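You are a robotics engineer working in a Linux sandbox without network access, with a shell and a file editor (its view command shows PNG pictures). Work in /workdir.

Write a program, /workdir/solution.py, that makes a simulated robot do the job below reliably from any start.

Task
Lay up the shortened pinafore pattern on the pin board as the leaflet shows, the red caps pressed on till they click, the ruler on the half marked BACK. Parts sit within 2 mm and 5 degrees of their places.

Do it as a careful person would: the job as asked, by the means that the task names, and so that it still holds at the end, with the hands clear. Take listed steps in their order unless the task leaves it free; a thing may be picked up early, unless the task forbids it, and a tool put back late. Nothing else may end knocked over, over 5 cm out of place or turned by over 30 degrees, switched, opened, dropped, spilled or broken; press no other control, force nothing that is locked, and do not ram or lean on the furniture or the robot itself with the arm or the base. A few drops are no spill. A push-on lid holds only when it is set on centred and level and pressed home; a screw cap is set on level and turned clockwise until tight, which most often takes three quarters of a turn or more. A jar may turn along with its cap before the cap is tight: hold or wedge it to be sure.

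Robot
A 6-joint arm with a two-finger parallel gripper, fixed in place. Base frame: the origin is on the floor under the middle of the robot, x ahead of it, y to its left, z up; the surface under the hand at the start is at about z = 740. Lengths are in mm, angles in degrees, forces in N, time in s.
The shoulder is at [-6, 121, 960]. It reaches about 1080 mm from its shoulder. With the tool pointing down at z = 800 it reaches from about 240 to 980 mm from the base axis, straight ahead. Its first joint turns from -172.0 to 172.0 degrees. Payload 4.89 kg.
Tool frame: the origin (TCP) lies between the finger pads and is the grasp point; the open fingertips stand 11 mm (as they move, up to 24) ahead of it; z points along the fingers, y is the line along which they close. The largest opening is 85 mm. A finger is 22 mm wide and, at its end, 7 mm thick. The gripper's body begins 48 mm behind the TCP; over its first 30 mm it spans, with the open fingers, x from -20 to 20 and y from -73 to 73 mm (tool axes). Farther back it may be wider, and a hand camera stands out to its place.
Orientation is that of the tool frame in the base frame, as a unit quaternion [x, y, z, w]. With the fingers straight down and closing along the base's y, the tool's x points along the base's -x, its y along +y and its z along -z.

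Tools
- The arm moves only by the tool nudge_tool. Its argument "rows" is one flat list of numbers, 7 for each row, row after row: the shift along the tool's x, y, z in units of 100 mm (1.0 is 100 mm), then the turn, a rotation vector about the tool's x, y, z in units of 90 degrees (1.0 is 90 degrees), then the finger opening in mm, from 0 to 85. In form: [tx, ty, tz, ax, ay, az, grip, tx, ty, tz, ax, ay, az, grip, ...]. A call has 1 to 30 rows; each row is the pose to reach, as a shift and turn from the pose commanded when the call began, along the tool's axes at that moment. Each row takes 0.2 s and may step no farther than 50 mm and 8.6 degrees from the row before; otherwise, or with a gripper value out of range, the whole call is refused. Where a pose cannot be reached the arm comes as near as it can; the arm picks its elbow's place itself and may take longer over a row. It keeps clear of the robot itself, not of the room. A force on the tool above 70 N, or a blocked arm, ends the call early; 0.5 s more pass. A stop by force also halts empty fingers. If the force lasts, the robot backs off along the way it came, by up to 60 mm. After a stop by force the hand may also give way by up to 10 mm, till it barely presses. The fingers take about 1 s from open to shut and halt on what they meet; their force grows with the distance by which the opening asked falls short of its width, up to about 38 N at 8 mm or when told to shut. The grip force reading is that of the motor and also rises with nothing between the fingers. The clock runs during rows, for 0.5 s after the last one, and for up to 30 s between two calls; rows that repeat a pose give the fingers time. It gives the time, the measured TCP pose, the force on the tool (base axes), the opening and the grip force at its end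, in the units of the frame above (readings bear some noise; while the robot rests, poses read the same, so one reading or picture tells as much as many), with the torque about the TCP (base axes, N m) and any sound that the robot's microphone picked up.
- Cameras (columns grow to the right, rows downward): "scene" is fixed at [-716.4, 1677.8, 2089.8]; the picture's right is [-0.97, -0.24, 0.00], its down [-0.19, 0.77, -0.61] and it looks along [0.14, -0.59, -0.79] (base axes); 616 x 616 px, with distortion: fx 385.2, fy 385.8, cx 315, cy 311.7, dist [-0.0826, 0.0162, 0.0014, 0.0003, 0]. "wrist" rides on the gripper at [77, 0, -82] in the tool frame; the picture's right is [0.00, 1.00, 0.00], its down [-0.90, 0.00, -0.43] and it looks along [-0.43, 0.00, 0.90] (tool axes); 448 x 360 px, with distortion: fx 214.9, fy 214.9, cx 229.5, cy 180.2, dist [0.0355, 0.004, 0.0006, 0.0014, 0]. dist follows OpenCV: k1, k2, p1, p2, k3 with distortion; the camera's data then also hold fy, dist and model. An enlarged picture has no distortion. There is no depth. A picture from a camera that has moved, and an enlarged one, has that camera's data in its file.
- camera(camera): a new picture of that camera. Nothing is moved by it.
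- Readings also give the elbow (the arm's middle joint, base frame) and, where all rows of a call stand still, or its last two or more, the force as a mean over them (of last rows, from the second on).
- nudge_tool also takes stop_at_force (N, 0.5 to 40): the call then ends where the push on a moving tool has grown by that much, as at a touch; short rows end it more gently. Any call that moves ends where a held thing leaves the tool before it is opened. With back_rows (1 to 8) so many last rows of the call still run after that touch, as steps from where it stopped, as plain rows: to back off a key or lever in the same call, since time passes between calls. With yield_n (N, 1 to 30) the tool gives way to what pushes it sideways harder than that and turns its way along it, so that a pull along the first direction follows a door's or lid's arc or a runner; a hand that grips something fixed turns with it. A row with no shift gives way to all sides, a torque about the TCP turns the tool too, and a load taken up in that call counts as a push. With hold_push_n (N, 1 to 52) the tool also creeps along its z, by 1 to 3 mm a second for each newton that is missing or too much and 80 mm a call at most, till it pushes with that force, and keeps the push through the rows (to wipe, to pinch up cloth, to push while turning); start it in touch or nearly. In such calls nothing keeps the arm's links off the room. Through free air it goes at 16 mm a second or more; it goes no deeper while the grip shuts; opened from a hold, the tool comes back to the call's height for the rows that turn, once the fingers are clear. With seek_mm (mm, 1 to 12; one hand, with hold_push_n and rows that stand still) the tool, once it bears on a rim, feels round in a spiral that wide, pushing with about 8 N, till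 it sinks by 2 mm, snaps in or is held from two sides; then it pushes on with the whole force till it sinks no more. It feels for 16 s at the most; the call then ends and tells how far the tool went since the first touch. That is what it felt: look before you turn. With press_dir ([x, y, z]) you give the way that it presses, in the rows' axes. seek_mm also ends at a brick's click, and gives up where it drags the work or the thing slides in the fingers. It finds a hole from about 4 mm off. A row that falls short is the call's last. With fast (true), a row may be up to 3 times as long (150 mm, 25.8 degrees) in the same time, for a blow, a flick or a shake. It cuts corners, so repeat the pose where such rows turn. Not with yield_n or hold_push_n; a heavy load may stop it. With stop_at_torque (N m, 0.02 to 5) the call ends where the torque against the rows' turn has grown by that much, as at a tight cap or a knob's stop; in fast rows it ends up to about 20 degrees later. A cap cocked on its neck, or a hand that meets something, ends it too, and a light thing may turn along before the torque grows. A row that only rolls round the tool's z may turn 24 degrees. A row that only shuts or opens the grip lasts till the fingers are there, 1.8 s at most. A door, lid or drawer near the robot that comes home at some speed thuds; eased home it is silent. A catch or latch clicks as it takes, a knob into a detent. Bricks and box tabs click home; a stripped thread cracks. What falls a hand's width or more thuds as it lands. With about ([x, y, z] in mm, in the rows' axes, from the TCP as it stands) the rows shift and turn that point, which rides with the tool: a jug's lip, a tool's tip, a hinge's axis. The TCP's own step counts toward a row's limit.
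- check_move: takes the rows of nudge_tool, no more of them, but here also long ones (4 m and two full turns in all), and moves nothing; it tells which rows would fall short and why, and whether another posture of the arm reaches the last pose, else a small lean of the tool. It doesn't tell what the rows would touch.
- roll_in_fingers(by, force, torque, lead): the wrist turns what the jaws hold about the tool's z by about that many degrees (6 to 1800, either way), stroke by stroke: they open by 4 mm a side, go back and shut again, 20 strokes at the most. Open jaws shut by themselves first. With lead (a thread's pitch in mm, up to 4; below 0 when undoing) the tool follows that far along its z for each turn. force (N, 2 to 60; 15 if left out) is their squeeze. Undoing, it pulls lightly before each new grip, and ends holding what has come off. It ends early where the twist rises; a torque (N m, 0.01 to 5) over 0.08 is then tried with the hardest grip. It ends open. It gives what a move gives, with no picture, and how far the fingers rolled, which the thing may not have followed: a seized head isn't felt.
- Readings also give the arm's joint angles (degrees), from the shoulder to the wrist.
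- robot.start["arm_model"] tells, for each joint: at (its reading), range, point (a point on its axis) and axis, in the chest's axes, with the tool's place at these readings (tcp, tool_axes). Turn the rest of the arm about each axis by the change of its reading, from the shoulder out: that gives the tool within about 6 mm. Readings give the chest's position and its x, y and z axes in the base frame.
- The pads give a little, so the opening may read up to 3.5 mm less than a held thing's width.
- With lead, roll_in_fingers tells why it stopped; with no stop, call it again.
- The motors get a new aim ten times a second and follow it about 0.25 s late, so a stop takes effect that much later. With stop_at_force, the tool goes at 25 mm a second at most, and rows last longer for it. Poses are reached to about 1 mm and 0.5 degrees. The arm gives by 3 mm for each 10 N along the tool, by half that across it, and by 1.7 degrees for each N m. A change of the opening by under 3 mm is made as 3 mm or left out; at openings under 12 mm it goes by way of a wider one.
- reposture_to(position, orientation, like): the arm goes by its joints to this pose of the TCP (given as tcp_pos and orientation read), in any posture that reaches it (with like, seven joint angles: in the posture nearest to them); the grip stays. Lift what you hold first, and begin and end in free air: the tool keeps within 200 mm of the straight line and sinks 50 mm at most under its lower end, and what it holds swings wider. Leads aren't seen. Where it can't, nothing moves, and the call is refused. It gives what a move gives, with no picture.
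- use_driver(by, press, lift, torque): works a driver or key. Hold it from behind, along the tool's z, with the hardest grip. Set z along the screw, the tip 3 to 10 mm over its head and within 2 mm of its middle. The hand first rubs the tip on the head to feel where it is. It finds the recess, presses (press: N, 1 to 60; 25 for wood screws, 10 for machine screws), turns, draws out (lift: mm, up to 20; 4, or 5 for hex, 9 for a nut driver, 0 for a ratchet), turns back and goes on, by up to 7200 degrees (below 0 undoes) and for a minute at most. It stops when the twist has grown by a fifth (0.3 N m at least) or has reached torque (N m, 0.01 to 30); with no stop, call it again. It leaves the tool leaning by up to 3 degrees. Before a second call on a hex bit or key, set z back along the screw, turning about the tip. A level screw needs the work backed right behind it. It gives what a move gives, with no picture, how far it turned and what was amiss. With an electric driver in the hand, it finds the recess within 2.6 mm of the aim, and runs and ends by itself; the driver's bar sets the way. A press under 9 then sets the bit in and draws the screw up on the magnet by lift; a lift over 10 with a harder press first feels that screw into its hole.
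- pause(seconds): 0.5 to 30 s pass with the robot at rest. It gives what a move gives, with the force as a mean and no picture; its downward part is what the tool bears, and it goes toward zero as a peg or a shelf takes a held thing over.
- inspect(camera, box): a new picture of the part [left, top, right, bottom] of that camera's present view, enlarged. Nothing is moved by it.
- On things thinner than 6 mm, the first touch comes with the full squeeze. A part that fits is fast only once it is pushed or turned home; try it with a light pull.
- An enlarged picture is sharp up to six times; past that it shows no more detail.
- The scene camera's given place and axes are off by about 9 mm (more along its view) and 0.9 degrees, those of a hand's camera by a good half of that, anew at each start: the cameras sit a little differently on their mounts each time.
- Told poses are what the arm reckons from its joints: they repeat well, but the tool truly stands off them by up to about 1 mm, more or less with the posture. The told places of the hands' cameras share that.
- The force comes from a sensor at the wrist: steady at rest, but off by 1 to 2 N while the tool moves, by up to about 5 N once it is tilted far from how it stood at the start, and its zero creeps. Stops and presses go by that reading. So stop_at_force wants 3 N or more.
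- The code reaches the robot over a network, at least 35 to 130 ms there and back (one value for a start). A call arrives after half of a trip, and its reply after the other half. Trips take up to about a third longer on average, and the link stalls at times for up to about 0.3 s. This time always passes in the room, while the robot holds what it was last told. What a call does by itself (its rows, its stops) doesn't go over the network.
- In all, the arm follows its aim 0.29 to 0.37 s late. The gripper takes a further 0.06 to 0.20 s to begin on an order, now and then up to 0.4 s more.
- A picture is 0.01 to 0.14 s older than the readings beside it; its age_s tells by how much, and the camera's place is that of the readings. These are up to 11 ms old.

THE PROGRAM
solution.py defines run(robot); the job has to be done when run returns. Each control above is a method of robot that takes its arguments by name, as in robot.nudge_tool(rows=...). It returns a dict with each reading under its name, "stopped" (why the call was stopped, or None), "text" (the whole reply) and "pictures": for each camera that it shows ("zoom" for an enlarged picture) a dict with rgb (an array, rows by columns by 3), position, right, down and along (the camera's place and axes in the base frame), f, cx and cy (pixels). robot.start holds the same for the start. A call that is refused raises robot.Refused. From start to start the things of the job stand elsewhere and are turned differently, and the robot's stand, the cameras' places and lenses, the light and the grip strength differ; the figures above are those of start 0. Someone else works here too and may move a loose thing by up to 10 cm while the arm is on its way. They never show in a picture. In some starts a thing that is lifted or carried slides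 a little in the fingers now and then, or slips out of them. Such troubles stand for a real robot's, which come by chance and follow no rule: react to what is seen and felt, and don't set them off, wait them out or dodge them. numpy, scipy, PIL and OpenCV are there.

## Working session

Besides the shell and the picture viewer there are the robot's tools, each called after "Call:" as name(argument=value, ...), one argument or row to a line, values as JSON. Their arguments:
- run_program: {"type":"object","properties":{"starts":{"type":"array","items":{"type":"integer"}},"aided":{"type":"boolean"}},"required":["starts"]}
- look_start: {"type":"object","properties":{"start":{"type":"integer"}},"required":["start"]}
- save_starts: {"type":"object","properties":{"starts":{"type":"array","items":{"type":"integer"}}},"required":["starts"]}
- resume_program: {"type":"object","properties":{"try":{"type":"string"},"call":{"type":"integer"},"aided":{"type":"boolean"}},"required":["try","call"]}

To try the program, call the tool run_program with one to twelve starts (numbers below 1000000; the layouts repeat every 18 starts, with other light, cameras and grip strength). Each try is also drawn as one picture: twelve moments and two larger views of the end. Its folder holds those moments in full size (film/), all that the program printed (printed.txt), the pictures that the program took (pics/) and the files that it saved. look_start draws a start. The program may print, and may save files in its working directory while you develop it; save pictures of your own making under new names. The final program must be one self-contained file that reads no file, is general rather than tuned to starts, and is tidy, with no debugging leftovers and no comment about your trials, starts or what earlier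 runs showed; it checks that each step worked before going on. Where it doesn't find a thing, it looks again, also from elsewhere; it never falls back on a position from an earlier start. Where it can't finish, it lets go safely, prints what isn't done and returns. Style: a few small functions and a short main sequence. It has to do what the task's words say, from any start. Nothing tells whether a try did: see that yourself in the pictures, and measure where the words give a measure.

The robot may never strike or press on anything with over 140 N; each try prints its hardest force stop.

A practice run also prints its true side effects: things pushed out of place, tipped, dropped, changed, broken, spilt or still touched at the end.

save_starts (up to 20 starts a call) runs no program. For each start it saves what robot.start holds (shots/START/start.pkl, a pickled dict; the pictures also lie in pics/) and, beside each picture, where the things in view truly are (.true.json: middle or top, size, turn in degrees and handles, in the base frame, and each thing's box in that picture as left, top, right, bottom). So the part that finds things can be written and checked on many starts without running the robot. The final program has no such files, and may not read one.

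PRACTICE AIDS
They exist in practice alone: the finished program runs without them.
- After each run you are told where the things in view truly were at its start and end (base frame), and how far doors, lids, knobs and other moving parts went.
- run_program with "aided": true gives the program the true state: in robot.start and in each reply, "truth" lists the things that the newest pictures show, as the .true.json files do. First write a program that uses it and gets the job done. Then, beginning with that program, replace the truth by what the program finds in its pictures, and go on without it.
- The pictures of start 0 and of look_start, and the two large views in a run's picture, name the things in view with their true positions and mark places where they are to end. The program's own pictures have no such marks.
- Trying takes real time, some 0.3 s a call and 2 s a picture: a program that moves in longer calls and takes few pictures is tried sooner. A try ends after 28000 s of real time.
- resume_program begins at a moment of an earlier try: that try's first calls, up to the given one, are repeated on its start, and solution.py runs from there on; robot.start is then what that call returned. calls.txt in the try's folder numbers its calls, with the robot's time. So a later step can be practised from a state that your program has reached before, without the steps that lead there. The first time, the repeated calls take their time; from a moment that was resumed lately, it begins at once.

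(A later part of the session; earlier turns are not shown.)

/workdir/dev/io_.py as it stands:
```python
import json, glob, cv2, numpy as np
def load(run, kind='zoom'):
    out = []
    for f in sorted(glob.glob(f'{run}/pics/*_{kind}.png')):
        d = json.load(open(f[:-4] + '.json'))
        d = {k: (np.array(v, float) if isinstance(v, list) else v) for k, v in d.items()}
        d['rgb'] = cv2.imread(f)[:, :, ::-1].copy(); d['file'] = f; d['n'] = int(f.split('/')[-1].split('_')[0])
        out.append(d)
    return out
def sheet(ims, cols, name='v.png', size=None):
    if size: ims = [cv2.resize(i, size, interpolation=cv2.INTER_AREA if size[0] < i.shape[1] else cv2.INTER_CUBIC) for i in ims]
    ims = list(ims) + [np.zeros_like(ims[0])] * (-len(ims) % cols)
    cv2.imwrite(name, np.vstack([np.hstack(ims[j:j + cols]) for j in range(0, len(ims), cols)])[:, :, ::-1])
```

```bash
cd /workdir && cat src/e_search.py src/f_bench.py dev/trace.py dev/dv.py dev/build.sh
```

```text
# ---------------------------------------------------------------- finding things

def disc(size):
    return cv2.getStructuringElement(cv2.MORPH_ELLIPSE, (int(size) | 1,) * 2)


def opened(mask, size):
    return cv2.morphologyEx(mask.astype(np.uint8), cv2.MORPH_OPEN, disc(size)) > 0


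def is_red(rgb):
    return (rgb[..., 0] > 1.75 * rgb[..., 1]) & (rgb[..., 0] > rgb[..., 1] + 20) & (rgb[..., 1] < 1.55 * rgb[..., 2] + 4)


def colour_marks(rgb, cell):
    """Where a picture shows the mat, the board, a dark knob, a red cap, or yellow and brown parts."""
    red, green, blue = rgb.transpose(2, 0, 1)
    around = cv2.morphologyEx(green, cv2.MORPH_CLOSE, disc(27 / cell))
    mat = (green > 1.2 * red + 2) & (green > blue)
    warm = (red > 1.55 * blue) & (green > 1.2 * blue) & (red > green)
    slate = ~mat & (red < 1.35 * blue) & (green < 1.25 * np.median(green[mat] if mat.any() else 0))
    return {'mat': mat, 'slate': slate, 'knob': opened((green < 0.68 * around) & ~mat & ~is_red(rgb), 8 / cell),
            'warm': opened(warm, 10 / cell), 'red': opened(is_red(rgb), 6 / cell)}


def board_only(view):
    """A copy of the view that shows nothing but the area of the board."""
    plain = copy.copy(view)
    area = opened(~opened(~colour_marks(view.rgb, 3)['slate'], 11), 25)
    plain.rgb = cv2.GaussianBlur(np.dstack([area * np.float32(255)] * 3), (0, 0), 1)
    return plain


def rectangle(points):
    """The middle, the long and short side and the long side's direction of the box round the points."""
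    middle, sides, yaw = cv2.minAreaRect(points.astype(np.float32))
    return middle, sorted(sides)[::-1], yaw + 90 * (sides[0] < sides[1])


def level(height):
    return lambda xy: np.full(len(xy), height - PLATE)


def edge_directions(rgb):
    """The edges of a picture as complex numbers of twice their angle, of length 1 where they are clear."""
    light = np.log(rgb + 25)
    slope = cv2.Sobel(light, -1, 0, 1) + 1j * cv2.Sobel(light, -1, 1, 0)
    field = np.sum(slope ** 2, axis=2) / (np.sum(abs(slope) ** 2, axis=2) + 0.12 ** 2)
    return cv2.GaussianBlur(field.real, (0, 0), 1.2) + 1j * cv2.GaussianBlur(field.imag, (0, 0), 1.2)


class Chart:
    """Pictures laid flat on the ground, as if seen from straight above."""

    def __init__(self, views, middle, half_size, ground, cell=1.0):
        self.corner, self.cell, self.ground = np.array(middle[:2]) - half_size, cell, ground
        self.cells = self.corner + cell * np.indices((2 * np.array(half_size) / cell).astype(int)).transpose(1, 2, 0)
        flat = self.cells.reshape(-1, 2)
        points, shape = np.c_[flat, ground(flat) + PLATE], self.cells.shape[:2]
        self.field, self.marks, best = np.zeros(shape, np.complex64), {}, np.zeros(shape)
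        for view in views:
            rgb = view.colours(view.project(points).reshape(*shape, 2))
            seen = view.shows(points).reshape(shape)
            rays = view.camera[:3, 3] - points
            merit = seen * (view.f * rays[:, 2] ** 2 / np.linalg.norm(rays, axis=1) ** 3).reshape(shape)
            self.field, best = np.where(merit > best, edge_directions(rgb), self.field), np.maximum(merit, best)
            for name, mask in colour_marks(rgb, cell).items():
                self.marks[name] = self.marks.get(name, False) | mask & seen

    def near(self, point, radius):
        return np.linalg.norm(self.cells - point[:2], axis=2) < radius

    def blobs(self, mask, least_area):
        """The places of the cells of each patch of the mask."""
        count, labels, stats, _ = cv2.connectedComponentsWithStats(mask.astype(np.uint8))
        return [self.cells[labels == i] for i in range(1, count) if stats[i, 4] * self.cell ** 2 >= least_area]

    def lying(self, xy, yaw=0.0):
        return pose((*xy, self.ground(np.array([xy]))[0]), (0, 0, yaw))

    def matches(self, shape, where, count=4):
        """The best (score, pose) pairs of the shape's outline, with its origin within the mask."""
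        spots = 2 * np.argwhere(where[::2, ::2])
        margin = int(shape.radius / self.cell) + 2
        field = np.pad(self.field, margin)
        starts = (spots + margin) @ [field.shape[1], 1]
        rim, out = shape.rim[:, :2] @ [1, 1j] / self.cell, shape.out[:, :2] @ [1, 1j]
        yaws = np.arange(0, 360, 2.5)
        scores = np.zeros((len(yaws), len(spots)))
        for row, turn in zip(scores, np.exp(1j * np.radians(yaws))):
            offsets = (np.round((rim * turn).real) * field.shape[1] + np.round((rim * turn).imag)).astype(int)
            row[:] = (field.take(starts[:, None] + offsets) @ np.conj(out * turn).astype(np.complex64) ** 2).real
        found = []
        while len(spots) and len(found) < count and scores.max() > 0:
            row, spot = np.unravel_index(scores.argmax(), scores.shape)
            found.append((scores[row, spot] / len(rim), self.lying(self.cells[tuple(spots[spot])], yaws[row])))
            scores[:, np.linalg.norm(spots - spots[spot], axis=1) * self.cell < 20] = 0
        return found

    def sightings(self, shape, where):
        """The (score, pose) pairs of places where this part may lie."""
        if shape.kind == 'cap':
            return [(0.5, self.lying(cells.mean(axis=0))) for cells in self.blobs(self.marks['red'] & where, 90)]
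        mark = self.marks['warm' if shape.kind in ('strip', 'bar') else 'knob']
        return self.matches(shape, where & (cv2.dilate(mark.astype(np.uint8), disc(9)) > 0))


def crossing(eyes, points):
    """The point nearest to the lines of sight from the eyes through the points."""
    across = [np.eye(3) - np.outer(way, way) for way in unit(np.array(points) - eyes)]
    return np.linalg.solve(sum(across), sum(matrix @ eye for matrix, eye in zip(across, eyes)))


def tilted(at, height, angles):
    """The pose, and the same tilted every way by these angles about the point at that height."""
    tilts = np.vstack([np.zeros(3), *(ring(angle, 6 if angle < 10 else 8) for angle in angles)])
    return [at @ pose((0, 0, height), tilt) @ pose((0, 0, -height)) for tilt in tilts]


def best_fit(views, shape, starts, things=(), slack=(20, 20, 20, 20, 20, 20), reach=5.0):
    """The best supported (support, pose) pair of the fits from these starts."""
    best = (0.0, starts[0])
    for start in starts:
        at = fit(views, shape, fit(views, shape, start, reach, slack, things), 1.5, slack, things)
        share = np.mean([support(views, shape, at, things, within) for within in (0.3, 0.6)])
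        best = max(best, (share, at), key=lambda pair: pair[0])
        if best[0] > 0.94:
            break
    return best


def measure(views, shape, near):
    """The (support, pose) pair of a part that lies anyhow near that pose, from two close views."""
    seen = []
    for view in views:
        chart = Chart([view], near[:3, 3], [shape.radius + 35] * 2, level(near[2, 3] + PLATE))
        found = chart.sightings(shape, chart.near(near[:3, 3], 35))
        if not found:
            return 0.0, near
        seen.append(max(found, key=lambda pair: pair[0] - np.linalg.norm((pair[1] - near)[:3, 3]) / 1000)[1])
    middle = crossing([view.camera[:3, 3] for view in views], [at[:3, 3] + [0, 0, PLATE] for at in seen])
    if shape.kind == 'cap':
        turns = [np.eye(4)] + [spin(z=yaw) @ spin(y=90) for yaw in range(0, 180, 30)]
        return best_fit(views, shape, [pose(middle) @ turn @ pose((0, 0, -CAP_HEIGHT / 2)) for turn in turns])
    flat = pose(middle - [0, 0, shape.thick], (0, 0, bearing(seen[0][:3, 0])))
    return best_fit(views, shape, [at @ spin(z=half) for at in tilted(flat, shape.thick, (7, 18, 32))
                                   for half in (0, 180)[:1 + (shape.kind == 'strip')]])


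def shows_bore(views, face):
    """Whether the cap's face at this pose is dark in its middle."""
    shades = []
    for radius in (2.0, 5.6):
        points = carry(face, ring(radius, 12))
        upper = points[np.argsort(points[:, 2])[-4:]]
        shades.append(np.median([view.colours(view.project(upper)[None])[0, :, 0] for view in views]))
    return shades[0] < 0.72 * shades[1]


# ---------------------------------------------------------------- the work bench

TABLE_GUESS = 740.0


class Bench:
    """What is known of the table: the mat, the board, the parts laid up and the loose ones."""

    def __init__(self, arm):
        self.arm, self.parts, self.laid, self.loose, self.setbacks = arm, the_parts(), [], [], 0
        self.table, self.mat, self.mat_outline, self.board = TABLE_GUESS, None, None, None

    def place_of(self, part):
        return self.board @ pose((0, 0, BOARD_THICK)) @ part.seat

    def on_board(self):
        return [(part, self.place_of(part)) for part in self.laid]

    def ground(self, xy):
        """The height of the table, mat or board at these places."""
        height = np.full(len(xy), self.table)
        for at, outline, top in ((self.mat, self.mat_outline, MAT_THICK),
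                                 (self.board, BOARD.outline, MAT_THICK + BOARD_THICK)):
            local = (xy - at[:2, 3]) @ at[:2, :2]
            height[np.all(abs(local) < outline.max(axis=0), axis=1)] = self.table + top
        return height

    def floor(self):
        """The height above which nothing on the table is in the way."""
        return self.table + 62

    def has_room(self, tool):
        """Whether the wrist stays clear of the table, of the leaflet behind the mat and of what is beside the table."""
        if self.mat is None:
            return True
        x, y, z = carry(inv(self.mat), posture(tool).wrist).T
        return bool(np.all((x < 200) & (abs(y) < 600) & (z > 110)))

    def obstacles(self, around, but=None):
        """Points on all that is near that place, except on the loose part at the pose `but`."""
        cells = np.vstack([grid(around, 50, 2), grid(around, 220, 8)])
        rim = along_outline(self.mat_outline, 2)[0]
        across, up = grid((0, 0), 240, 6).T
        leaflet = np.c_[self.mat_outline[:, 0].max() + 15 + (up + 240) * 0.4, across, (up + 240) * 0.6]
        things = [(BOARD, self.board)] + self.on_board() + [item for item in self.loose if item[1] is not but]
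        points = np.vstack([np.c_[cells, self.ground(cells)], carry(self.mat, leaflet),
                            carry(self.mat, np.c_[rim, np.full(len(rim), MAT_THICK)]),
                            *(carry(at, shape.surface()) for shape, at in things)])
        return points[np.linalg.norm(points[:, :2] - around[:2], axis=1) < 220]

    def free_spot(self, part, near):
        """A level and empty place within easy reach, not far from `near`."""
        spots = carry(self.mat, [(x, y, 0) for x in (-260, -70, 0, 70) for y in range(-330, 331, 30)])[:, :2]
        strain = np.maximum(abs(np.linalg.norm(spots - SHOULDER[:2], axis=1) - 520) - 80, 0)
        for spot in spots[np.argsort(np.linalg.norm(spots - near[:2], axis=1) + 10 * strain)]:
            points = self.obstacles(spot)
            heights = points[np.linalg.norm(points[:, :2] - spot, axis=1) < max(part.radius + 8, 60), 2]
            if np.ptp(heights) < 1:
                return pose((*spot, heights[0]))
        raise Trouble('there is no free place on the table')

    def view_of(self, target, radius, distance, **stance):
        """A picture of what lies within `radius` of the target, or None if the arm cannot get there."""
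        tool = self.arm.viewpoint(np.array(target, float), distance, **stance)
        if tool is None or not self.has_room(tool):
            return None
        self.arm.travel(tool, self.floor() + 10, None if self.arm.held else WIDE_OPEN)
        return self.arm.look(target + ring(radius, 4))

    def close_views(self, target, radius, distance=190):
        """Two pictures from different sides."""
        views = []
        for aside in (-55, 55, 0, -110, 110):
            view = self.view_of(target, radius, distance, aside=aside)
            views += [view] * (view is not None)
            if len(views) == 2:
                return views
        raise Trouble('the camera cannot get near enough')

    def spot_board(self, target):
        """The board's rough pose, if it shows in a picture taken over that place."""
        for _ in range(3):
            view = self.view_of((*target, self.table), 600, 450)
            if view is None:
                break
            chart = Chart([view], target, (450, 450), level(self.table + MAT_THICK + BOARD_THICK), 2.5)
            patches = chart.blobs(opened(chart.marks['slate'], 9), 15000)
            if not patches:
                break
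            target, sides, yaw = rectangle(max(patches, key=len))
            if np.allclose(sides, (320, 250), atol=30):
                return pose((*target, self.table + MAT_THICK), (0, 0, yaw))
        return None

    def calibrate(self, board):
        """Fits the board and the camera's mount to views from all round; the pins tell its ends apart."""
        outward, mount, slack = bearing(board[:3, 3] - SHOULDER), np.eye(4), (30, 30, 30, 0.1, 0.1, 5)
        stances = ((0, 11, -130), (0, 11, 130), (0, 38, 0), (-40, 5, 0), (-110, 20, 70), (-40, 30, -70),
                   (10, -12, 0), (55, 25, 70), (110, 15, -70))
        views = [self.view_of(board[:3, 3] + [0, 0, 20], 170, 270, yaw=outward + turn, slant=slant, aside=aside)
                 for turn, slant, aside in stances]
        views = [view for view in views if view is not None]
        areas = [board_only(view) for view in views]
        for reach in (40, 8):
            board = fit(areas, BOARD, levelled(board), reach, slack, mount=mount)
        for view in views:
            view.camera = view.told @ mount
        board = max((board, board @ spin(z=180)), key=lambda at: support(views, BOARD, at, within=2))
        for reach in (4, 2, 1.5):
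            board = fit(views, BOARD, levelled(board), reach, slack, mount=mount)
        if len(views) >= 4 and support(views, BOARD, board) > 0.5:
            self.board, self.arm.mount, self.table = board, mount, board[2, 3] - MAT_THICK

    def find_board(self):
        for target in ((650, 300), (600, 100), (550, 500), (450, 250), (750, 250)):
            rough = self.spot_board(target)
            if rough is not None:
                self.calibrate(rough)
            if self.board is not None:
                return
        raise Trouble('the pin board was not found')

    def find_mat(self, views):
        """The mat's pose, with x pointing away from the robot, and its outline."""
        chart = Chart(views, self.board[:3, 3], (400, 650), level(self.table + MAT_THICK), 2.0)
        middle, sides, yaw = rectangle(np.vstack(chart.blobs(opened(chart.marks['mat'], 3), 8000)))
        self.mat, self.mat_outline = pose((*middle, self.table), (0, 0, yaw % 180 - 90)), box(*sides[::-1])

    def survey(self, slant=11.0):
        """Looks over the whole table and notes where the loose parts lie."""
        middle = self.board[:3, 3] if self.mat is None else self.mat[:3, 3]
        views = []
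        for column, y in enumerate(np.arange(-450, 451, 225)):
            for x in (-290, -100, 90)[::(-1) ** column]:
                target = np.array([middle[0] + x, middle[1] + y, self.table])
                views.append(self.view_of(target, 165, 330, slant=slant))
        self.take_stock([view for view in views if view is not None])

    def take_stock(self, views):
        if self.mat is None:
            self.find_mat(views)
        chart = Chart(views, self.mat[:3, 3] - [90, 0, 0], (340, 620), self.ground)
        local = (chart.cells - self.mat[:2, 3]) @ self.mat[:2, :2]
        where = (local[..., 0] < self.mat_outline[:, 0].max() + 15) | (abs(local[..., 1]) > 240)
        for part, at in self.on_board():
            where &= ~chart.near(at[:3, 3], 14)
        wanted = [part for part in self.parts if part not in self.laid]
        missing = collections.Counter(part.model for part in wanted)
        models = {part.model: part for part in wanted}.values()
        found = [(score, part, at) for part in models for score, at in chart.sightings(part, where) if score > 0.15]
        self.loose = []
        for _, part, at in sorted(found, key=lambda item: -item[0]):
            taken = any(inside(other.outline, carry(inv(its), [at[:3, 3]])[:, :2])[0] for other, its in self.loose)
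            if part.kind == 'cap' or missing[part.model] > 0 and not taken:
                self.loose.append((part, at))
                missing[part.model] -= 1

    def forget(self, at):
        self.loose = [item for item in self.loose if item[1] is not at]

    def right_way_up(self, views, cap, at):
        """The cap's pose with its z from the bore to the top, and its y level."""
        at = at if at[2, 2] > 0 else at @ ON_ITS_HEAD
        if tilt_of(at) > 50:
            for end in sorted((at, at @ ON_ITS_HEAD), key=lambda end: end[:3, 2] @ (end[:3, 3] - SHOULDER)):
                view = self.view_of(end[:3, 3], 28, 190, yaw=bearing(-end[:3, 2]), slant=45)
                if view is not None:
                    views, at = [view], fit(views + [view], cap, end, 2)
                    break
        if shows_bore(views, at @ ON_ITS_HEAD):
            at = at @ ON_ITS_HEAD
        return at @ spin(z=bearing(-at[2, :2]))

    def examine(self, part, near):
        """The exact pose of a loose part that was seen near that pose, or None."""
        views = self.close_views(near[:3, 3] + [0, 0, 5], part.radius + 26)
        share, at = measure(views, part, near)
        if share < 0.6 or any(np.linalg.norm((at - its)[:3, 3]) < 5 for other, its in self.on_board()):
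            return None
        return self.right_way_up(views, part, at) if part.kind == 'cap' else at

    def find(self, part):
        """The pose of a loose part of this make; looks over the table again if it is not where it was seen."""
        for slant in (None, 11, 24):
            if slant:
                self.survey(slant)
            for near in [at for other, at in self.loose if other.model == part.model]:
                self.forget(near)
                at = self.examine(part, near)
                if at is not None:
                    self.loose.append((part, at))
                    return at
        raise Trouble(f'the {part.name} was not found')

    def track_board(self, views, things):
        """Fits the board anew, as the arm sees it from where it is now."""
        at = fit(views, BOARD, self.board, 3, (3, 3, 0.7, 0.02, 0.02, 0.7), things)
        if support(views, BOARD, at, things) < 0.45:
            raise Trouble('the pin board is no longer where it was')
        self.board = at

    def follow_board(self):
        """Finds the board again, which may have been moved."""
        views = self.close_views(self.board[:3, 3], 300, 400)
        chart = Chart(views, self.board[:3, 3], (340, 340), level(self.table + MAT_THICK + BOARD_EDGE), 2.0)
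        starts = [self.board] + [pose((*at[:2, 3], self.board[2, 3]), (0, 0, bearing(at[:3, 0]) + half))
                                 for _, at in chart.matches(BOARD, chart.near(self.board[:3, 3], 130), 2)
                                 for half in (0, 180)]
        alike = [at for at in starts if at[:3, 0] @ self.board[:3, 0] > 0]
        self.board = best_fit(views, BOARD, alike, slack=(20, 20, 0.3, 0.02, 0.02, 5))[1]

    def shows_in_place(self, part):
        """Whether the part is seen to lie flat on its pins."""
        views = self.close_views(self.place_of(part)[:3, 3], max(part.radius + 26, 60))
        others = [item for item in self.on_board() if item[0] is not part]
        self.track_board(views, others + [(part, self.place_of(part))])
        share, at = best_fit(views, part, [self.place_of(part)], others, (5, 5, 2, 2, 2, 5), 2)
        errors = carry(inv(self.place_of(part)) @ at, part.holes) - part.holes
        return share > 0.55 and np.all(abs(errors) < (1.8, 1.8, 3)) and tilt_of(at) < 5

    def note_laid(self, part):
        self.laid.append(part)
        self.loose = [item for item in self.loose if np.linalg.norm((item[1] - self.place_of(part))[:3, 3]) > 10]




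# ---- dev tracing
import pickle, time, functools
np.set_printoptions(precision=2, suppress=True, linewidth=170)
_log = open('trace.txt', 'w'); _views = []; _n = [0]; _B = []
def _p(*a): print(f'[{_n[0]}]', *a, file=_log, flush=True)
def _p6(T): return None if T is None else np.r_[T[:3,3], turn_of(T)]
def _wrap(owner, name, before=None, after=None):
    f = getattr(owner, name) if owner else globals()[name]
    @functools.wraps(f)
    def g(*a, **k):
        if before: before(*a, **k)
        try: r = f(*a, **k)
        except Trouble as e:
            if not getattr(e, 'seen', 0): _p('TROUBLE in', name, e); e.seen = 1
            raise
        if after: after(r, *a, **k)
        return r
    setattr(owner, name, g) if owner else globals().__setitem__(name, g)
def _pack(v):
    d = dict(v.__dict__); d['rgb'] = v.rgb.round().astype(np.uint8); return d
def _read(r, arm, reply):
    extra = [l for l in reply['text'].splitlines() if not l.startswith(('time','tcp_pos','orientation','wrist_','joint','elbow','chest','truth','grasp_f','grip_w','mean','stopped in row','joints allow'))]
    st = reply.get('stopped')
    if st and 'as much as was asked' not in st or extra: _p('   reply:', (st or '')[:90], '|', ' / '.join(extra)[:300])
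_wrap(Arm, 'read', after=_read)
def _look(v, arm, *a): v.n = len(_views); _views.append(_pack(v))
_wrap(Arm, 'look', after=_look)
_wrap(Arm, 'feel', after=lambda r, arm, goal, force, *a: _p(f'   feel {force}: short {r:.1f} d', arm.at[:3,3]-goal[:3,3], turn_of(arm.at @ inv(goal)), 'F', arm.force))
_wrap(Arm, 'settle', after=lambda r, arm, goal: _p('   settle d', arm.at[:3,3]-goal[:3,3], turn_of(arm.at @ inv(goal))))
_wrap(Arm, 'set_grip', after=lambda r, arm, o: _p(f'   grip {o} -> {arm.opening} F', arm.force))
_wrap(Arm, 'go')
_fits = []
def _bf(r, views, shape, starts, things=(), slack=None, reach=None):
    _fits.append((shape.name, [v.n for v in views], r[1], [(s.name, a) for s, a in things]))
    _p(f'   fit#{len(_fits)-1} {shape.name} views {[v.n for v in views]} share {r[0]:.2f} at', _p6(r[1])[:3], f'tilt {tilt_of(r[1]):.1f} vs start', _p6(inv(starts[0]) @ r[1]))
_wrap(None, 'best_fit', after=_bf)
_prev = [None]
def _tb(r, b, views, things):
    _fits.append(('pin board', [v.n for v in views], b.board, [(s.name, a) for s, a in things]))
    _p(f'   board#{len(_fits)-1} share {support(views, BOARD, b.board, things):.2f}', _p6(b.board)[[0,1,2,5]])
_wrap(Bench, 'track_board', after=_tb)
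_wrap(Bench, 'find_board', after=lambda r, b: (_B.append(b), _p('board', _p6(b.board), 'mount', _p6(b.arm.mount))))
_wrap(Bench, 'survey', after=lambda r, b, *a: _p('survey', [(p.model, at[:2,3].round().tolist()) for p, at in b.loose]))
_wrap(Bench, 'shows_in_place', after=lambda r, b, p: _p('  in place', p.name, r, _p6(inv(b.place_of(p)) @ _fits[-1][2])))
_wrap(Bench, 'follow_board', after=lambda r, b: _p('  follow_board', _p6(b.board)))
_wrap(None, 'set_down', before=lambda b, g, o: _p('  set_down', g[:3,3].round(), f'tilt {tilt_of(g):.0f}'))
_wrap(None, 'press_home', before=lambda b, c: _p('  press', b.arm.clicked))
def _pick(b, part, at, m):
    g = m.grasp; a = m.start @ g.tool
    _p(f'  pick {part.name} at', at[:3,3].round(1), f'tilt {tilt_of(at):.0f} lean {180-tilt_of(g.tool):.0f} w {g.width}/{g.opening} tooltilt {180-tilt_of(a):.0f} j6 {posture(a).roll:.0f} st {posture(a).stretch:.0f} ->', m.goal[:3,3].round())
_wrap(None, 'pick', before=_pick)
_wrap(None, 'lay_up', before=lambda b, p: _p('==', p.name))
for _f in ('fetch', 'measure_held', 'align', 'put_on_pins', 'free_hand', 'lift'): _wrap(None, _f)
_run = run
class _Robot:
    def __init__(s, r): s.r = r; s.start = r.start; s.Refused = r.Refused
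    def __getattr__(s, k):
        f = getattr(s.r, k)
        def g(**kw):
            _n[0] += 1; return f(**kw)
        return g
def run(robot):
    try: _run(_Robot(robot))
    finally: pickle.dump(dict(views=_views, fits=_fits), open('trace.pkl', 'wb'))
import sys, glob
sys.path.insert(0, '/workdir/dev')
from io_ import *
for f in sorted(glob.glob('/workdir/src/[a-y]_*.py')): exec(compile(open(f).read(), f, 'exec'))
np.set_printoptions(precision=2, suppress=True, linewidth=170)
NOM = np.eye(4); NOM[:3,:3] = np.c_[[0,1,0],[-0.903,0,-0.4297],[-0.4297,0,0.903]]; NOM[:3,3] = [76.8,0,-81.2]
def mkview(d, mount=np.eye(4), opening=85):
    v = View(d, None, opening); v.tool = v.told @ inv(NOM); v.camera = v.told @ mount; v.n = d.get('n'); return v
def p6(T): return np.r_[T[:3,3], turn_of(T)]
def draw(v, items, k=2):
    im = cv2.resize(v.rgb.clip(0,255).astype(np.uint8), None, fx=k, fy=k, interpolation=cv2.INTER_CUBIC)
    for it in items:
        sh, at = it[:2]
        pts, ac, g = edge_gaps(v, sh, at, 0.75, it[2] if len(it) > 2 else ())
        if len(pts):
            for (x, y), e in zip(v.project(pts), g):
                cv2.circle(im, (int(round((x+.5)*k-.5)), int(round((y+.5)*k-.5))), 1, (0,255,255) if abs(e) < 0.5 else (255,0,255), -1)
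    return im
import pickle
def unpick(d):
    v = View.__new__(View); v.__dict__.update(d); v.rgb = v.rgb.astype(np.float32); return v
def lin(V, shape, at, f, names, reach=1.2, free=True):
    A=[];b=[]
    for v in V:
        p, ac, g = edge_gaps(v, shape, at, reach); ok=np.isfinite(g)
        if not ok.any(): continue
        l = carry(inv(at), p[ok]); n = ac[ok] @ at[:3,:3]
        cols=[np.sum(x*n,1) for x in f(l)]
        A.append(np.c_[np.array(cols).T, n, np.cross(l,n)/50] if free else np.array(cols).T); b.append(g[ok])
    A=np.vstack(A); b=np.concatenate(b); w=np.ones(len(b))
    for i in range(10):
        x=np.linalg.lstsq(np.vstack([A*w[:,None],np.eye(A.shape[1])*1.0]),np.r_[b*w,np.zeros(A.shape[1])],rcond=None)[0]; w=1/np.hypot(0.15,A@x-b)
    print('   ',{k:round(float(v),2) for k,v in zip(names,x)}, 'mad', np.median(abs(A@x-b)).round(3), len(b))
def surveys():
    out = {}
    for f in sorted(glob.glob('/workdir/runs/01[1-4]_start*/survey.pkl')): out[int(f.split('start')[1].split('/')[0])] = f
    return dict(sorted(out.items()))
SH = {p.name: p for p in the_parts()}; SH['pin board'] = BOARD
def show_fits(run, idx, cols=3, name='v.png', which=None):
    d = pickle.load(open(f'/workdir/runs/{run}/trace.pkl','rb')); ims = []
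    for i in idx:
        n, vs, at, th = d['fits'][i]
        for k in (vs if which is None else vs[:which]):
            ims.append(draw(unpick(d['views'][k]), [(SH[n], at, [(SH[a], b) for a, b in th])], 1))
    sheet(ims, cols, name, (448,358))
def show_views(run, idx, cols=3, name='v.png'):
    d = pickle.load(open(f'/workdir/runs/{run}/trace.pkl','rb'))
    sheet([d['views'][k]['rgb'] for k in idx], cols, name, (448,358))
#!/bin/bash
# usage: build.sh [appendix ...]
cd /workdir; cat src/[a-y]_*.py "$@" > solution.py
```

```bash
cd /workdir && grep -n -A45 '== front bodice cap' runs/020_start1/trace.txt | cut -c1-220 | head -70; echo ....; grep -n -B12 -A3 'did not get hold' runs/020_start1/trace.txt | cut -c1-220 | head -120
```

```text
152:[438] == front bodice cap
153-[444]    fit#46 front bodice cap views [107, 108] share 0.96 at [512.68  11.24 740.31] tilt 0.5 vs start [-1.07  0.31 -7.79 -0.01 -0.51 -1.18]
154-[444]   pick front bodice cap at [512.7  11.2 740.3] tilt 1 lean 0 w 16.0/28.0 tooltilt 1 j6 -14 st 328 -> [696. 330. 774.]
155-[448]    settle d [-0.02  0.01  0.03] [0.01 0.17 0.08]
156-[451]    feel 5: short 0.3 d [ 0.26  0.21 -0.07] [0.01 0.17 0.08] F [1.2 0.5 0.5]
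157-[452]    grip 8.0 -> 15.7 F [1.4 0.4 0.4]
158-[453]    feel 6: short 0.3 d [-0.04 -0.29  0.03] [0.01 0.17 0.08] F [ 1.2  0.7 -0.2]
159-[456]    settle d [-0.47  0.29  0.16] [-0.13 -0.05 -0.02]
160-[458]    fit#47 front bodice cap views [110] share 1.00 at [695.2  330.66 809.01] tilt 1.1 vs start [ 0.24  0.41 -0.15  0.18 -1.34  0.3 ]
161-[460]    board#48 share 0.85 [695.94 310.09 749.76 -90.01]
162-[462]    settle d [ 0.28  0.42 -0.13] [-0.24  0.01 -0.29]
163-[463]    feel 5: short 0.5 d [ 0.38  0.12 -0.33] [-0.24  0.01 -0.29] F [1.5 0.3 0.6]
164-[464]    feel 5: short 3.1 d [0.28 0.32 3.07] [-0.24  0.01 -0.29] F [0.8 0.4 1.6]
165-[465]    grip 28.0 -> 27.5 F [1.9 0.7 0.1]
166-[473]    board#49 share 0.93 [695.72 310.22 749.92 -90.13]
167-[473]    fit#50 front bodice cap views [112, 113] share 0.99 at [695.88 330.4  775.01] tilt 0.4 vs start [-0.13  0.43  0.63  0.5   0.39  0.08]
168-[473]   in place front bodice cap True [-0.13  0.43  0.63  0.5   0.39  0.08]
169-[473]   press False
170-[477]    settle d [ 0.15  0.33 -0.58] [-0.31 -0.19 -0.17]
171-[478]    feel 30: short 2.8 d [0.25 0.33 2.72] [-0.31 -0.19 -0.17] F [0.8 0.3 6.2]
172-[479]    reply:  | heard: snap
173-[479]    feel 30: short 4.4 d [0.15 0.33 4.42] [-0.25 -0.42 -0.17] F [ 1.5 -0.1  9.1]
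174-[480] == front skirt cap
175-[487]    fit#51 front skirt cap views [114, 115] share 1.00 at [605.25 670.36 749.13] tilt 0.3 vs start [ 0.29 -0.05 -2.16 -0.23  0.17 -3.51]
176-[487]   pick front skirt cap at [605.3 670.4 749.1] tilt 0 lean 0 w 16.0/28.0 tooltilt 0 j6 4 st 757 -> [659. 330. 774.]
177-[490]    settle d [ 0.15 -0.31 -0.23] [ 0.01  0.11 -0.16]
178-[493]    feel 5: short 1.1 d [ 0.26  0.54 -0.93] [ 0.01  0.11 -0.16] F [1.3 1.  0.1]
179-[494]    grip 8.0 -> 15.7 F [1.7 1.1 0.2]
180-[495]    feel 6: short 0.8 d [ 0.56 -0.26 -0.43] [ 0.01  0.11 -0.16] F [ 1.6  0.5 -0.5]
181-[499]    settle d [ 0.22 -0.35  0.23] [ 0.16 -0.16 -0.13]
182-[501]    fit#52 front skirt cap views [117] share 1.00 at [660.2  330.45 809.03] tilt 0.9 vs start [ 0.64  0.23 -0.09  0.16 -0.93  0.77]
183-[503]    board#53 share 0.79 [695.94 310.06 750.06 -90.09]
184-[504]    settle d [0.29 0.04 0.09] [-0.28  0.03  0.03]
185-[505]    feel 5: short 0.4 d [-0.01 -0.36 -0.11] [-0.28  0.03  0.03] F [2.  0.8 0.3]
186-[506]    feel 5: short 2.2 d [ 0.39 -0.06  2.19] [-0.27 -0.08  0.03] F [1.  0.7 4.5]
187-[507]    grip 28.0 -> 27.5 F [ 1.6  1.1 -0.2]
188-[515]    board#54 share 0.89 [695.88 309.88 749.79 -90.17]
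189-[515]    fit#55 front skirt cap views [119, 120] share 0.91 at [659.71 329.97 775.14] tilt 0.1 vs start [0.07 0.09 0.76 0.29 0.13 0.88]
190-[515]   in place front skirt cap True [0.07 0.09 0.76 0.29 0.13 0.88]
191-[515]   press False
192-[519]    settle d [-0.42 -0.14 -0.38] [ 0.11 -0.44 -0.12]
193-[520]    feel 30: short 2.8 d [-0.22  0.76  2.72] [ 0.11 -0.44 -0.12] F [0.7 0.8 6.3]
194-[521]    reply:  | heard: snap
195-[521]    feel 30: short 4.7 d [-0.22  0.96  4.62] [ 0.11 -0.44 -0.12] F [-0.7  0.  10.9]
196-[522] == back bodice cap
197-[529]    fit#56 back bodice cap views [121, 122] share 0.81 at [ 620.28 -106.32  747.8 ] tilt 91.4 vs start [  0.79  -7.96   4.12 -66.54  76.06  74.43]
....
191-[515]   press False
192-[519]    settle d [-0.42 -0.14 -0.38] [ 0.11 -0.44 -0.12]
193-[520]    feel 30: short 2.8 d [-0.22  0.76  2.72] [ 0.11 -0.44 -0.12] F [0.7 0.8 6.3]
194-[521]    reply:  | heard: snap
195-[521]    feel 30: short 4.7 d [-0.22  0.96  4.62] [ 0.11 -0.44 -0.12] F [-0.7  0.  10.9]
196-[522] == back bodice cap
197-[529]    fit#56 back bodice cap views [121, 122] share 0.81 at [ 620.28 -106.32  747.8 ] tilt 91.4 vs start [  0.79  -7.96   4.12 -66.54  76.06  74.43]
198-[532]   pick back bodice cap at [ 620.3 -106.3  747.8] tilt 91 lean 50 w 16.0/28.0 tooltilt 41 j6 83 st 450 -> [615. -21. 750.]
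199-[536]    settle d [ 0.32  0.41 -0.3 ] [ 0.06 -0.06  0.17]
200-[539]    feel 5: short 0.5 d [0.47 0.03 0.29] [ 0.06 -0.06  0.17] F [ 2.9 -0.9  0. ]
201-[540]    grip 8.0 -> 7.0 F [ 3.4 -0.6  0.4]
202-[541]    grip 28.0 -> 28.5 F [ 2.8 -0.9  0.1]
203:[542] TROUBLE in pick the fingers did not get hold of the back bodice cap
204-[550]    fit#57 pin board views [125, 126] share 0.47 at [694.52 310.18 750.04] tilt 0.2 vs start [-0.29 -1.36  0.24 -0.   -0.02  0.12]
205-[550]   follow_board [694.52 310.18 750.04  -0.25   0.05 -90.04]
206-[556]    board#58 share 0.94 [695.91 310.06 750.09 -89.98]
--
228-[599]   press False
229-[601]    settle d [ 0.15 -0.24 -0.07] [-0.02  0.11 -0.18]
230-[602]    feel 30: short 2.6 d [ 0.25 -0.24  2.53] [-0.02  0.11 -0.18] F [0.9 0.9 4.2]
231-[603]    reply:  | heard: snap
232-[603]    feel 30: short 4.3 d [ 0.35 -0.14  4.33] [-0.02  0.11 -0.16] F [-0.8  0.8  9.1]
233-[604] == back skirt cap
234-[611]    fit#67 back skirt cap views [138, 139] share 0.78 at [ 620.25 -106.37  747.63] tilt 91.2 vs start [  0.26  -8.11   4.02 -69.88  70.17  68.01]
235-[614]   pick back skirt cap at [ 620.3 -106.4  747.8] tilt 91 lean 50 w 16.0/28.0 tooltilt 41 j6 83 st 452 -> [615. -21. 750.]
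236-[617]    settle d [0.1  0.55 0.06] [ 0.04  0.11 -0.18]
237-[620]    feel 5: short 1.0 d [ 0.69  0.73 -0.01] [ 0.04  0.11 -0.18] F [ 2.2 -0.8  0. ]
238-[621]    grip 8.0 -> 7.7 F [ 2.6 -1.   0.2]
239-[622]    grip 28.0 -> 28.5 F [ 2.4 -1.2  0. ]
240:[623] TROUBLE in pick the fingers did not get hold of the back skirt cap
241-[631]    fit#68 pin board views [142, 143] share 0.49 at [694.35 310.12 749.87] tilt 0.2 vs start [-0.13 -1.43 -0.26 -0.01 -0.02  0.05]
242-[631]   follow_board [694.35 310.12 749.87  -0.26   0.05 -90.01]
243-[637]    board#69 share 0.99 [695.94 310.08 750.16 -90.06]
244-[637]    fit#70 back skirt cap views [144, 145] share 0.19 at [660.   290.29 774.19] tilt 0.3 vs start [-0.12  0.4  -0.65 -0.03  0.01  0.06]
245-[637]   in place back skirt cap False [-0.12  0.4  -0.65 -0.03  0.01  0.06]
246-[643]    fit#71 back skirt cap views [146, 147] share 0.79 at [ 620.19 -106.27  747.56] tilt 91.9 vs start [  0.5   -7.96   4.9  -80.93  51.38  48.91]
247-[646]   pick back skirt cap at [ 620.3 -106.3  748. ] tilt 93 lean 50 w 16.0/28.0 tooltilt 43 j6 84 st 452 -> [615. -21. 750.]
248-[651]    settle d [-0.12 -0.45 -0.28] [ 0.04  0.02 -0.03]
249-[654]    feel 5: short 0.4 d [-0.16  0.18  0.38] [ 0.04  0.02 -0.03] F [ 2.7 -1.  -0.3]
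250-[655]    grip 8.0 -> 7.7 F [ 2.7 -0.8  0. ]
251-[656]    grip 28.0 -> 27.5 F [ 2.6 -0.8 -0.1]
252:[657] TROUBLE in pick the fingers did not get hold of the back skirt cap
253-[665]    fit#72 pin board views [150, 151] share 0.46 at [694.38 310.01 749.99] tilt 0.2 vs start [ 0.07 -1.55 -0.18  0.   -0.01  0.03]
254-[665]   follow_board [694.38 310.01 749.99  -0.26   0.05 -90.04]
255-[671]    board#73 share 0.97 [695.9  309.98 749.96 -90.04]
256-[671]    fit#74 back skirt cap views [152, 153] share 0.19 at [660.13 288.9  773.97] tilt 0.1 vs start [ 1.15  0.56 -0.67  0.1   0.04 -0.04]
257-[671]   in place back skirt cap False [ 1.15  0.56 -0.67  0.1   0.04 -0.04]
258-[677]    fit#75 back skirt cap views [154, 155] share 0.81 at [ 620.32 -106.28  747.67] tilt 91.1 vs start [  0.38  -8.04   4.64 -65.93  76.25  74.81]
259-[680]   pick back skirt cap at [ 620.5 -106.3  748. ] tilt 92 lean 50 w 16.0/28.0 tooltilt 42 j6 83 st 450 -> [615. -21. 750.]
260-[683]    settle d [ 0.07  0.15 -0.16] [-0.04 -0.28 -0.01]
261-[686]    feel 5: short 0.5 d [ 0.3  -0.41  0.14] [-0.01 -0.31 -0.09] F [ 3.  -0.8  0. ]
262-[687]    grip 8.0 -> 9.0 F [ 2.9 -0.6  0.2]
263-[688]    grip 28.0 -> 28.2 F [ 2.8 -0.4  0.2]
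264:[689] TROUBLE in pick the fingers did not get hold of the back skirt cap
265-[697]    fit#76 pin board views [158, 159] share 0.46 at [694.46 309.93 749.78] tilt 0.3 vs start [ 0.04 -1.44 -0.19  0.   -0.02 -0.04]
266-[697]   follow_board [694.46 309.93 749.78  -0.28   0.03 -90.08]
267-[703]    board#77 share 0.96 [695.67 309.81 749.88 -89.96]
268-[703]    fit#78 back skirt cap views [160, 161] share 0.21 at [658.4  288.72 775.07] tilt 1.1 vs start [ 1.14 -0.97  0.51 -0.76 -0.33 -0.25]
269-[703]   in place back skirt cap False [ 1.14 -0.97  0.51 -0.76 -0.33 -0.25]
270-[709]    fit#79 back skirt cap views [162, 163] share 0.83 at [ 620.39 -106.25  747.56] tilt 91.7 vs start [  0.77  -8.15   4.58 -64.53  79.22  77.19]
271-[712]   pick back skirt cap at [ 620.3 -106.4  748.2] tilt 93 lean 50 w 16.0/28.0 tooltilt 43 j6 85 st 453 -> [615. -21. 750.]
272-[715]    settle d [ 0.39  0.2  -0.25] [-0.05 -0.23  0.11]
273-[718]    feel 5: short 0.6 d [ 0.1   0.44 -0.41] [-0.05 -0.23  0.11] F [ 3.4 -0.8  0.3]
274-[719]    grip 8.0 -> 7.7 F [ 3.5 -0.8  0.2]
275-[720]    grip 28.0 -> 27.5 F [ 3.6 -1.   0.3]
276:[721] TROUBLE in pick the fingers did not get hold of the back skirt cap
277-[729]    fit#80 pin board views [166, 167] share 0.47 at [694.49 310.06 749.99] tilt 0.3 vs start [-0.24 -1.19  0.11 -0.   -0.01 -0.07]
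278-[729]   follow_board [694.49 310.06 749.99  -0.29   0.02 -90.03]
279-[735]    board#81 share 0.99 [695.92 310.02 750.27 -90.09]
280-[735]    fit#82 back skirt cap views [168, 169] share 0.17 at [659.96 289.62 774.42] tilt 1.4 vs start [ 0.53  0.38 -0.54 -0.47 -1.1  -0.13]
281-[735]   in place back skirt cap False [ 0.53  0.38 -0.54 -0.47 -1.1  -0.13]
282-[741]    fit#83 back skirt cap views [170, 171] share 0.80 at [ 620.31 -106.54  747.55] tilt 91.9 vs start [  0.43  -8.05   4.7  -66.13  77.16  74.35]
283-[744]   pick back skirt cap at [ 620.3 -106.6  747.8] tilt 92 lean 50 w 16.0/22.0 tooltilt 42 j6 84 st 452 -> [615. -21. 750.]
284-[747]    settle d [-0.06  0.19  0.19] [-0.16 -0.06 -0.12]
285-[750]    feel 5: short 0.4 d [ 0.15 -0.08 -0.38] [-0.16 -0.06 -0.12] F [ 3.3 -1.4  0. ]
286-[751]    grip 8.0 -> 7.0 F [ 3.6 -1.1  0.1]
287-[752]    grip 22.0 -> 22.4 F [ 3.6 -1.2  0.4]
288:[753] TROUBLE in pick the fingers did not get hold of the back skirt cap
289-[761]    fit#84 pin board views [174, 175] share 0.48 at [694.57 309.95 749.88] tilt 0.3 vs start [ 0.07 -1.36 -0.4   0.    0.    0.06]
290-[761]   follow_board [694.57 309.95 749.88  -0.29   0.02 -90.02]
291-[767]    board#85 share 1.00 [695.76 310.11 750.11 -90.01]
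292-[767]    fit#86 back skirt cap views [176, 177] share 0.18 at [659.71 289.08 775.66] tilt 0.6 vs start [ 1.11  0.26  0.86  0.61 -0.3  -0.57]
293-[767]   in place back skirt cap False [ 1.11  0.26  0.86  0.61 -0.3  -0.57]
294-[773]    fit#87 back skirt cap views [178, 179] share 0.81 at [ 620.39 -106.36  747.53] tilt 90.9 vs start [  0.5   -7.98   4.76 -73.29  64.88  64.68]
295-[776]   pick back skirt cap at [ 620.5 -106.4  747.7] tilt 91 lean 50 w 16.0/28.0 tooltilt 41 j6 82 st 449 -> [615. -21. 750.]
296-[779]    settle d [ 0.12 -0.08  0.06] [ 0.35  0.   -0.13]
297-[782]    feel 5: short 0.8 d [ 0.78 -0.03 -0.08] [ 0.35  0.   -0.13] F [ 3.4 -1.   0.2]
298-[783]    grip 8.0 -> 8.0 F [ 3.3 -0.7  0.3]
299-[784]    grip 28.0 -> 28.2 F [ 3.5 -1.4  0.1]
300:[785] TROUBLE in pick the fingers did not get hold of the back skirt cap
301-[793]    fit#88 pin board views [182, 183] share 0.47 at [694.57 310.18 749.97] tilt 0.3 vs start [-0.07 -1.19 -0.14 -0.   -0.   -0.03]
302-[793]   follow_board [694.57 310.18 749.97  -0.29   0.02 -90.03]
303-[799]    board#89 share 0.97 [696.27 310.16 749.72 -90.21]
304-[799]    fit#90 back skirt cap views [184, 185] share 0.24 at [660.7  289.58 772.46] tilt 0.1 vs start [ 0.78  0.83 -1.95  0.22  0.28 -0.24]
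305-[799]   in place back skirt cap False [ 0.78  0.83 -1.95  0.22  0.28 -0.24]
306-[805]    fit#91 back skirt cap views [186, 187] share 0.83 at [ 620.48 -106.33  747.76] tilt 90.4 vs start [  0.51  -7.94   3.98 -65.42  75.89  75.77]
307-[808]   pick back skirt cap at [ 620.4 -106.3  747.8] tilt 90 lean 50 w 16.0/28.0 tooltilt 40 j6 83 st 451 -> [615. -21. 750.]
308-[813]    settle d [-0.52  0.62  0.25] [ 0.27 -0.21 -0.2 ]
309-[816]    feel 5: short 1.1 d [0.24 0.89 0.63] [ 0.27 -0.06 -0.25] F [ 2.9 -0.9  0.2]
310-[817]    grip 8.0 -> 9.0 F [ 3.3 -0.9  0.1]
311-[818]    grip 28.0 -> 28.2 F [ 3.  -0.7  0.1]
312:[819] TROUBLE in pick the fingers did not get hold of the back skirt cap
313-[827]    fit#92 pin board views [190, 191] share 0.47 at [694.51 309.97 749.44] tilt 0.0 vs start [ 0.2  -1.75 -0.29  0.19  0.16  0.22]
314-[827]   follow_board [694.51 309.97 749.44  -0.02  -0.   -89.99]
315-[833]    board#93 share 0.97 [696.   310.02 749.7  -89.96]
316-[833]    fit#94 back skirt cap views [192, 193] share 0.23 at [659.93 289.16 772.68] tilt 1.0 vs start [ 0.84  0.31 -1.53 -0.52 -0.83 -0.06]
317-[833]   in place back skirt cap False [ 0.84  0.31 -1.53 -0.52 -0.83 -0.06]
318-[839]    fit#95 back skirt cap views [194, 195] share 0.81 at [ 620.52 -106.45  747.46] tilt 91.7 vs start [  0.46  -8.     4.7  -64.59  79.    76.5 ]
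319-[842]   pick back skirt cap at [ 620.5 -106.4  747.5] tilt 92 lean 50 w 16.0/22.0 tooltilt 42 j6 84 st 452 -> [615. -21. 750.]
320-[847]    settle d [0.15 0.29 0.59] [ 0.04  0.08 -0.07]
321-[850]    feel 5: short 0.8 d [0.33 0.67 0.03] [ 0.04  0.08 -0.07] F [ 2.7 -1.1  0.6]
322-[851]    grip 8.0 -> 7.0 F [ 3.  -1.   0.7]
323-[852]    grip 22.0 -> 22.1 F [ 3.1 -0.9  0.6]
324:[853] TROUBLE in pick the fingers did not get hold of the back skirt cap
325-[861]    fit#96 pin board views [198, 199] share 0.47 at [694.48 309.95 749.67] tilt 0.0 vs start [ 0.06 -1.52 -0.03 -0.01 -0.02 -0.1 ]
326-[861]   follow_board [694.48 309.95 749.67  -0.05  -0.01 -90.06]
327-[867]    board#97 share 1.00 [696.35 310.19 749.8  -90.12]
328-[867]    fit#98 back skirt cap views [200, 201] share 0.26 at [660.77 289.1  773.43] tilt 1.1 vs start [ 1.17  0.85 -0.9  -0.86 -0.68 -0.03]
329-[867]   in place back skirt cap False [ 1.17  0.85 -0.9  -0.86 -0.68 -0.03]
330-[873]    fit#99 back skirt cap views [202, 203] share 0.80 at [ 620.4  -106.35  747.43] tilt 91.3 vs start [  0.56  -8.07   4.73 -77.88  56.86  55.73]
```

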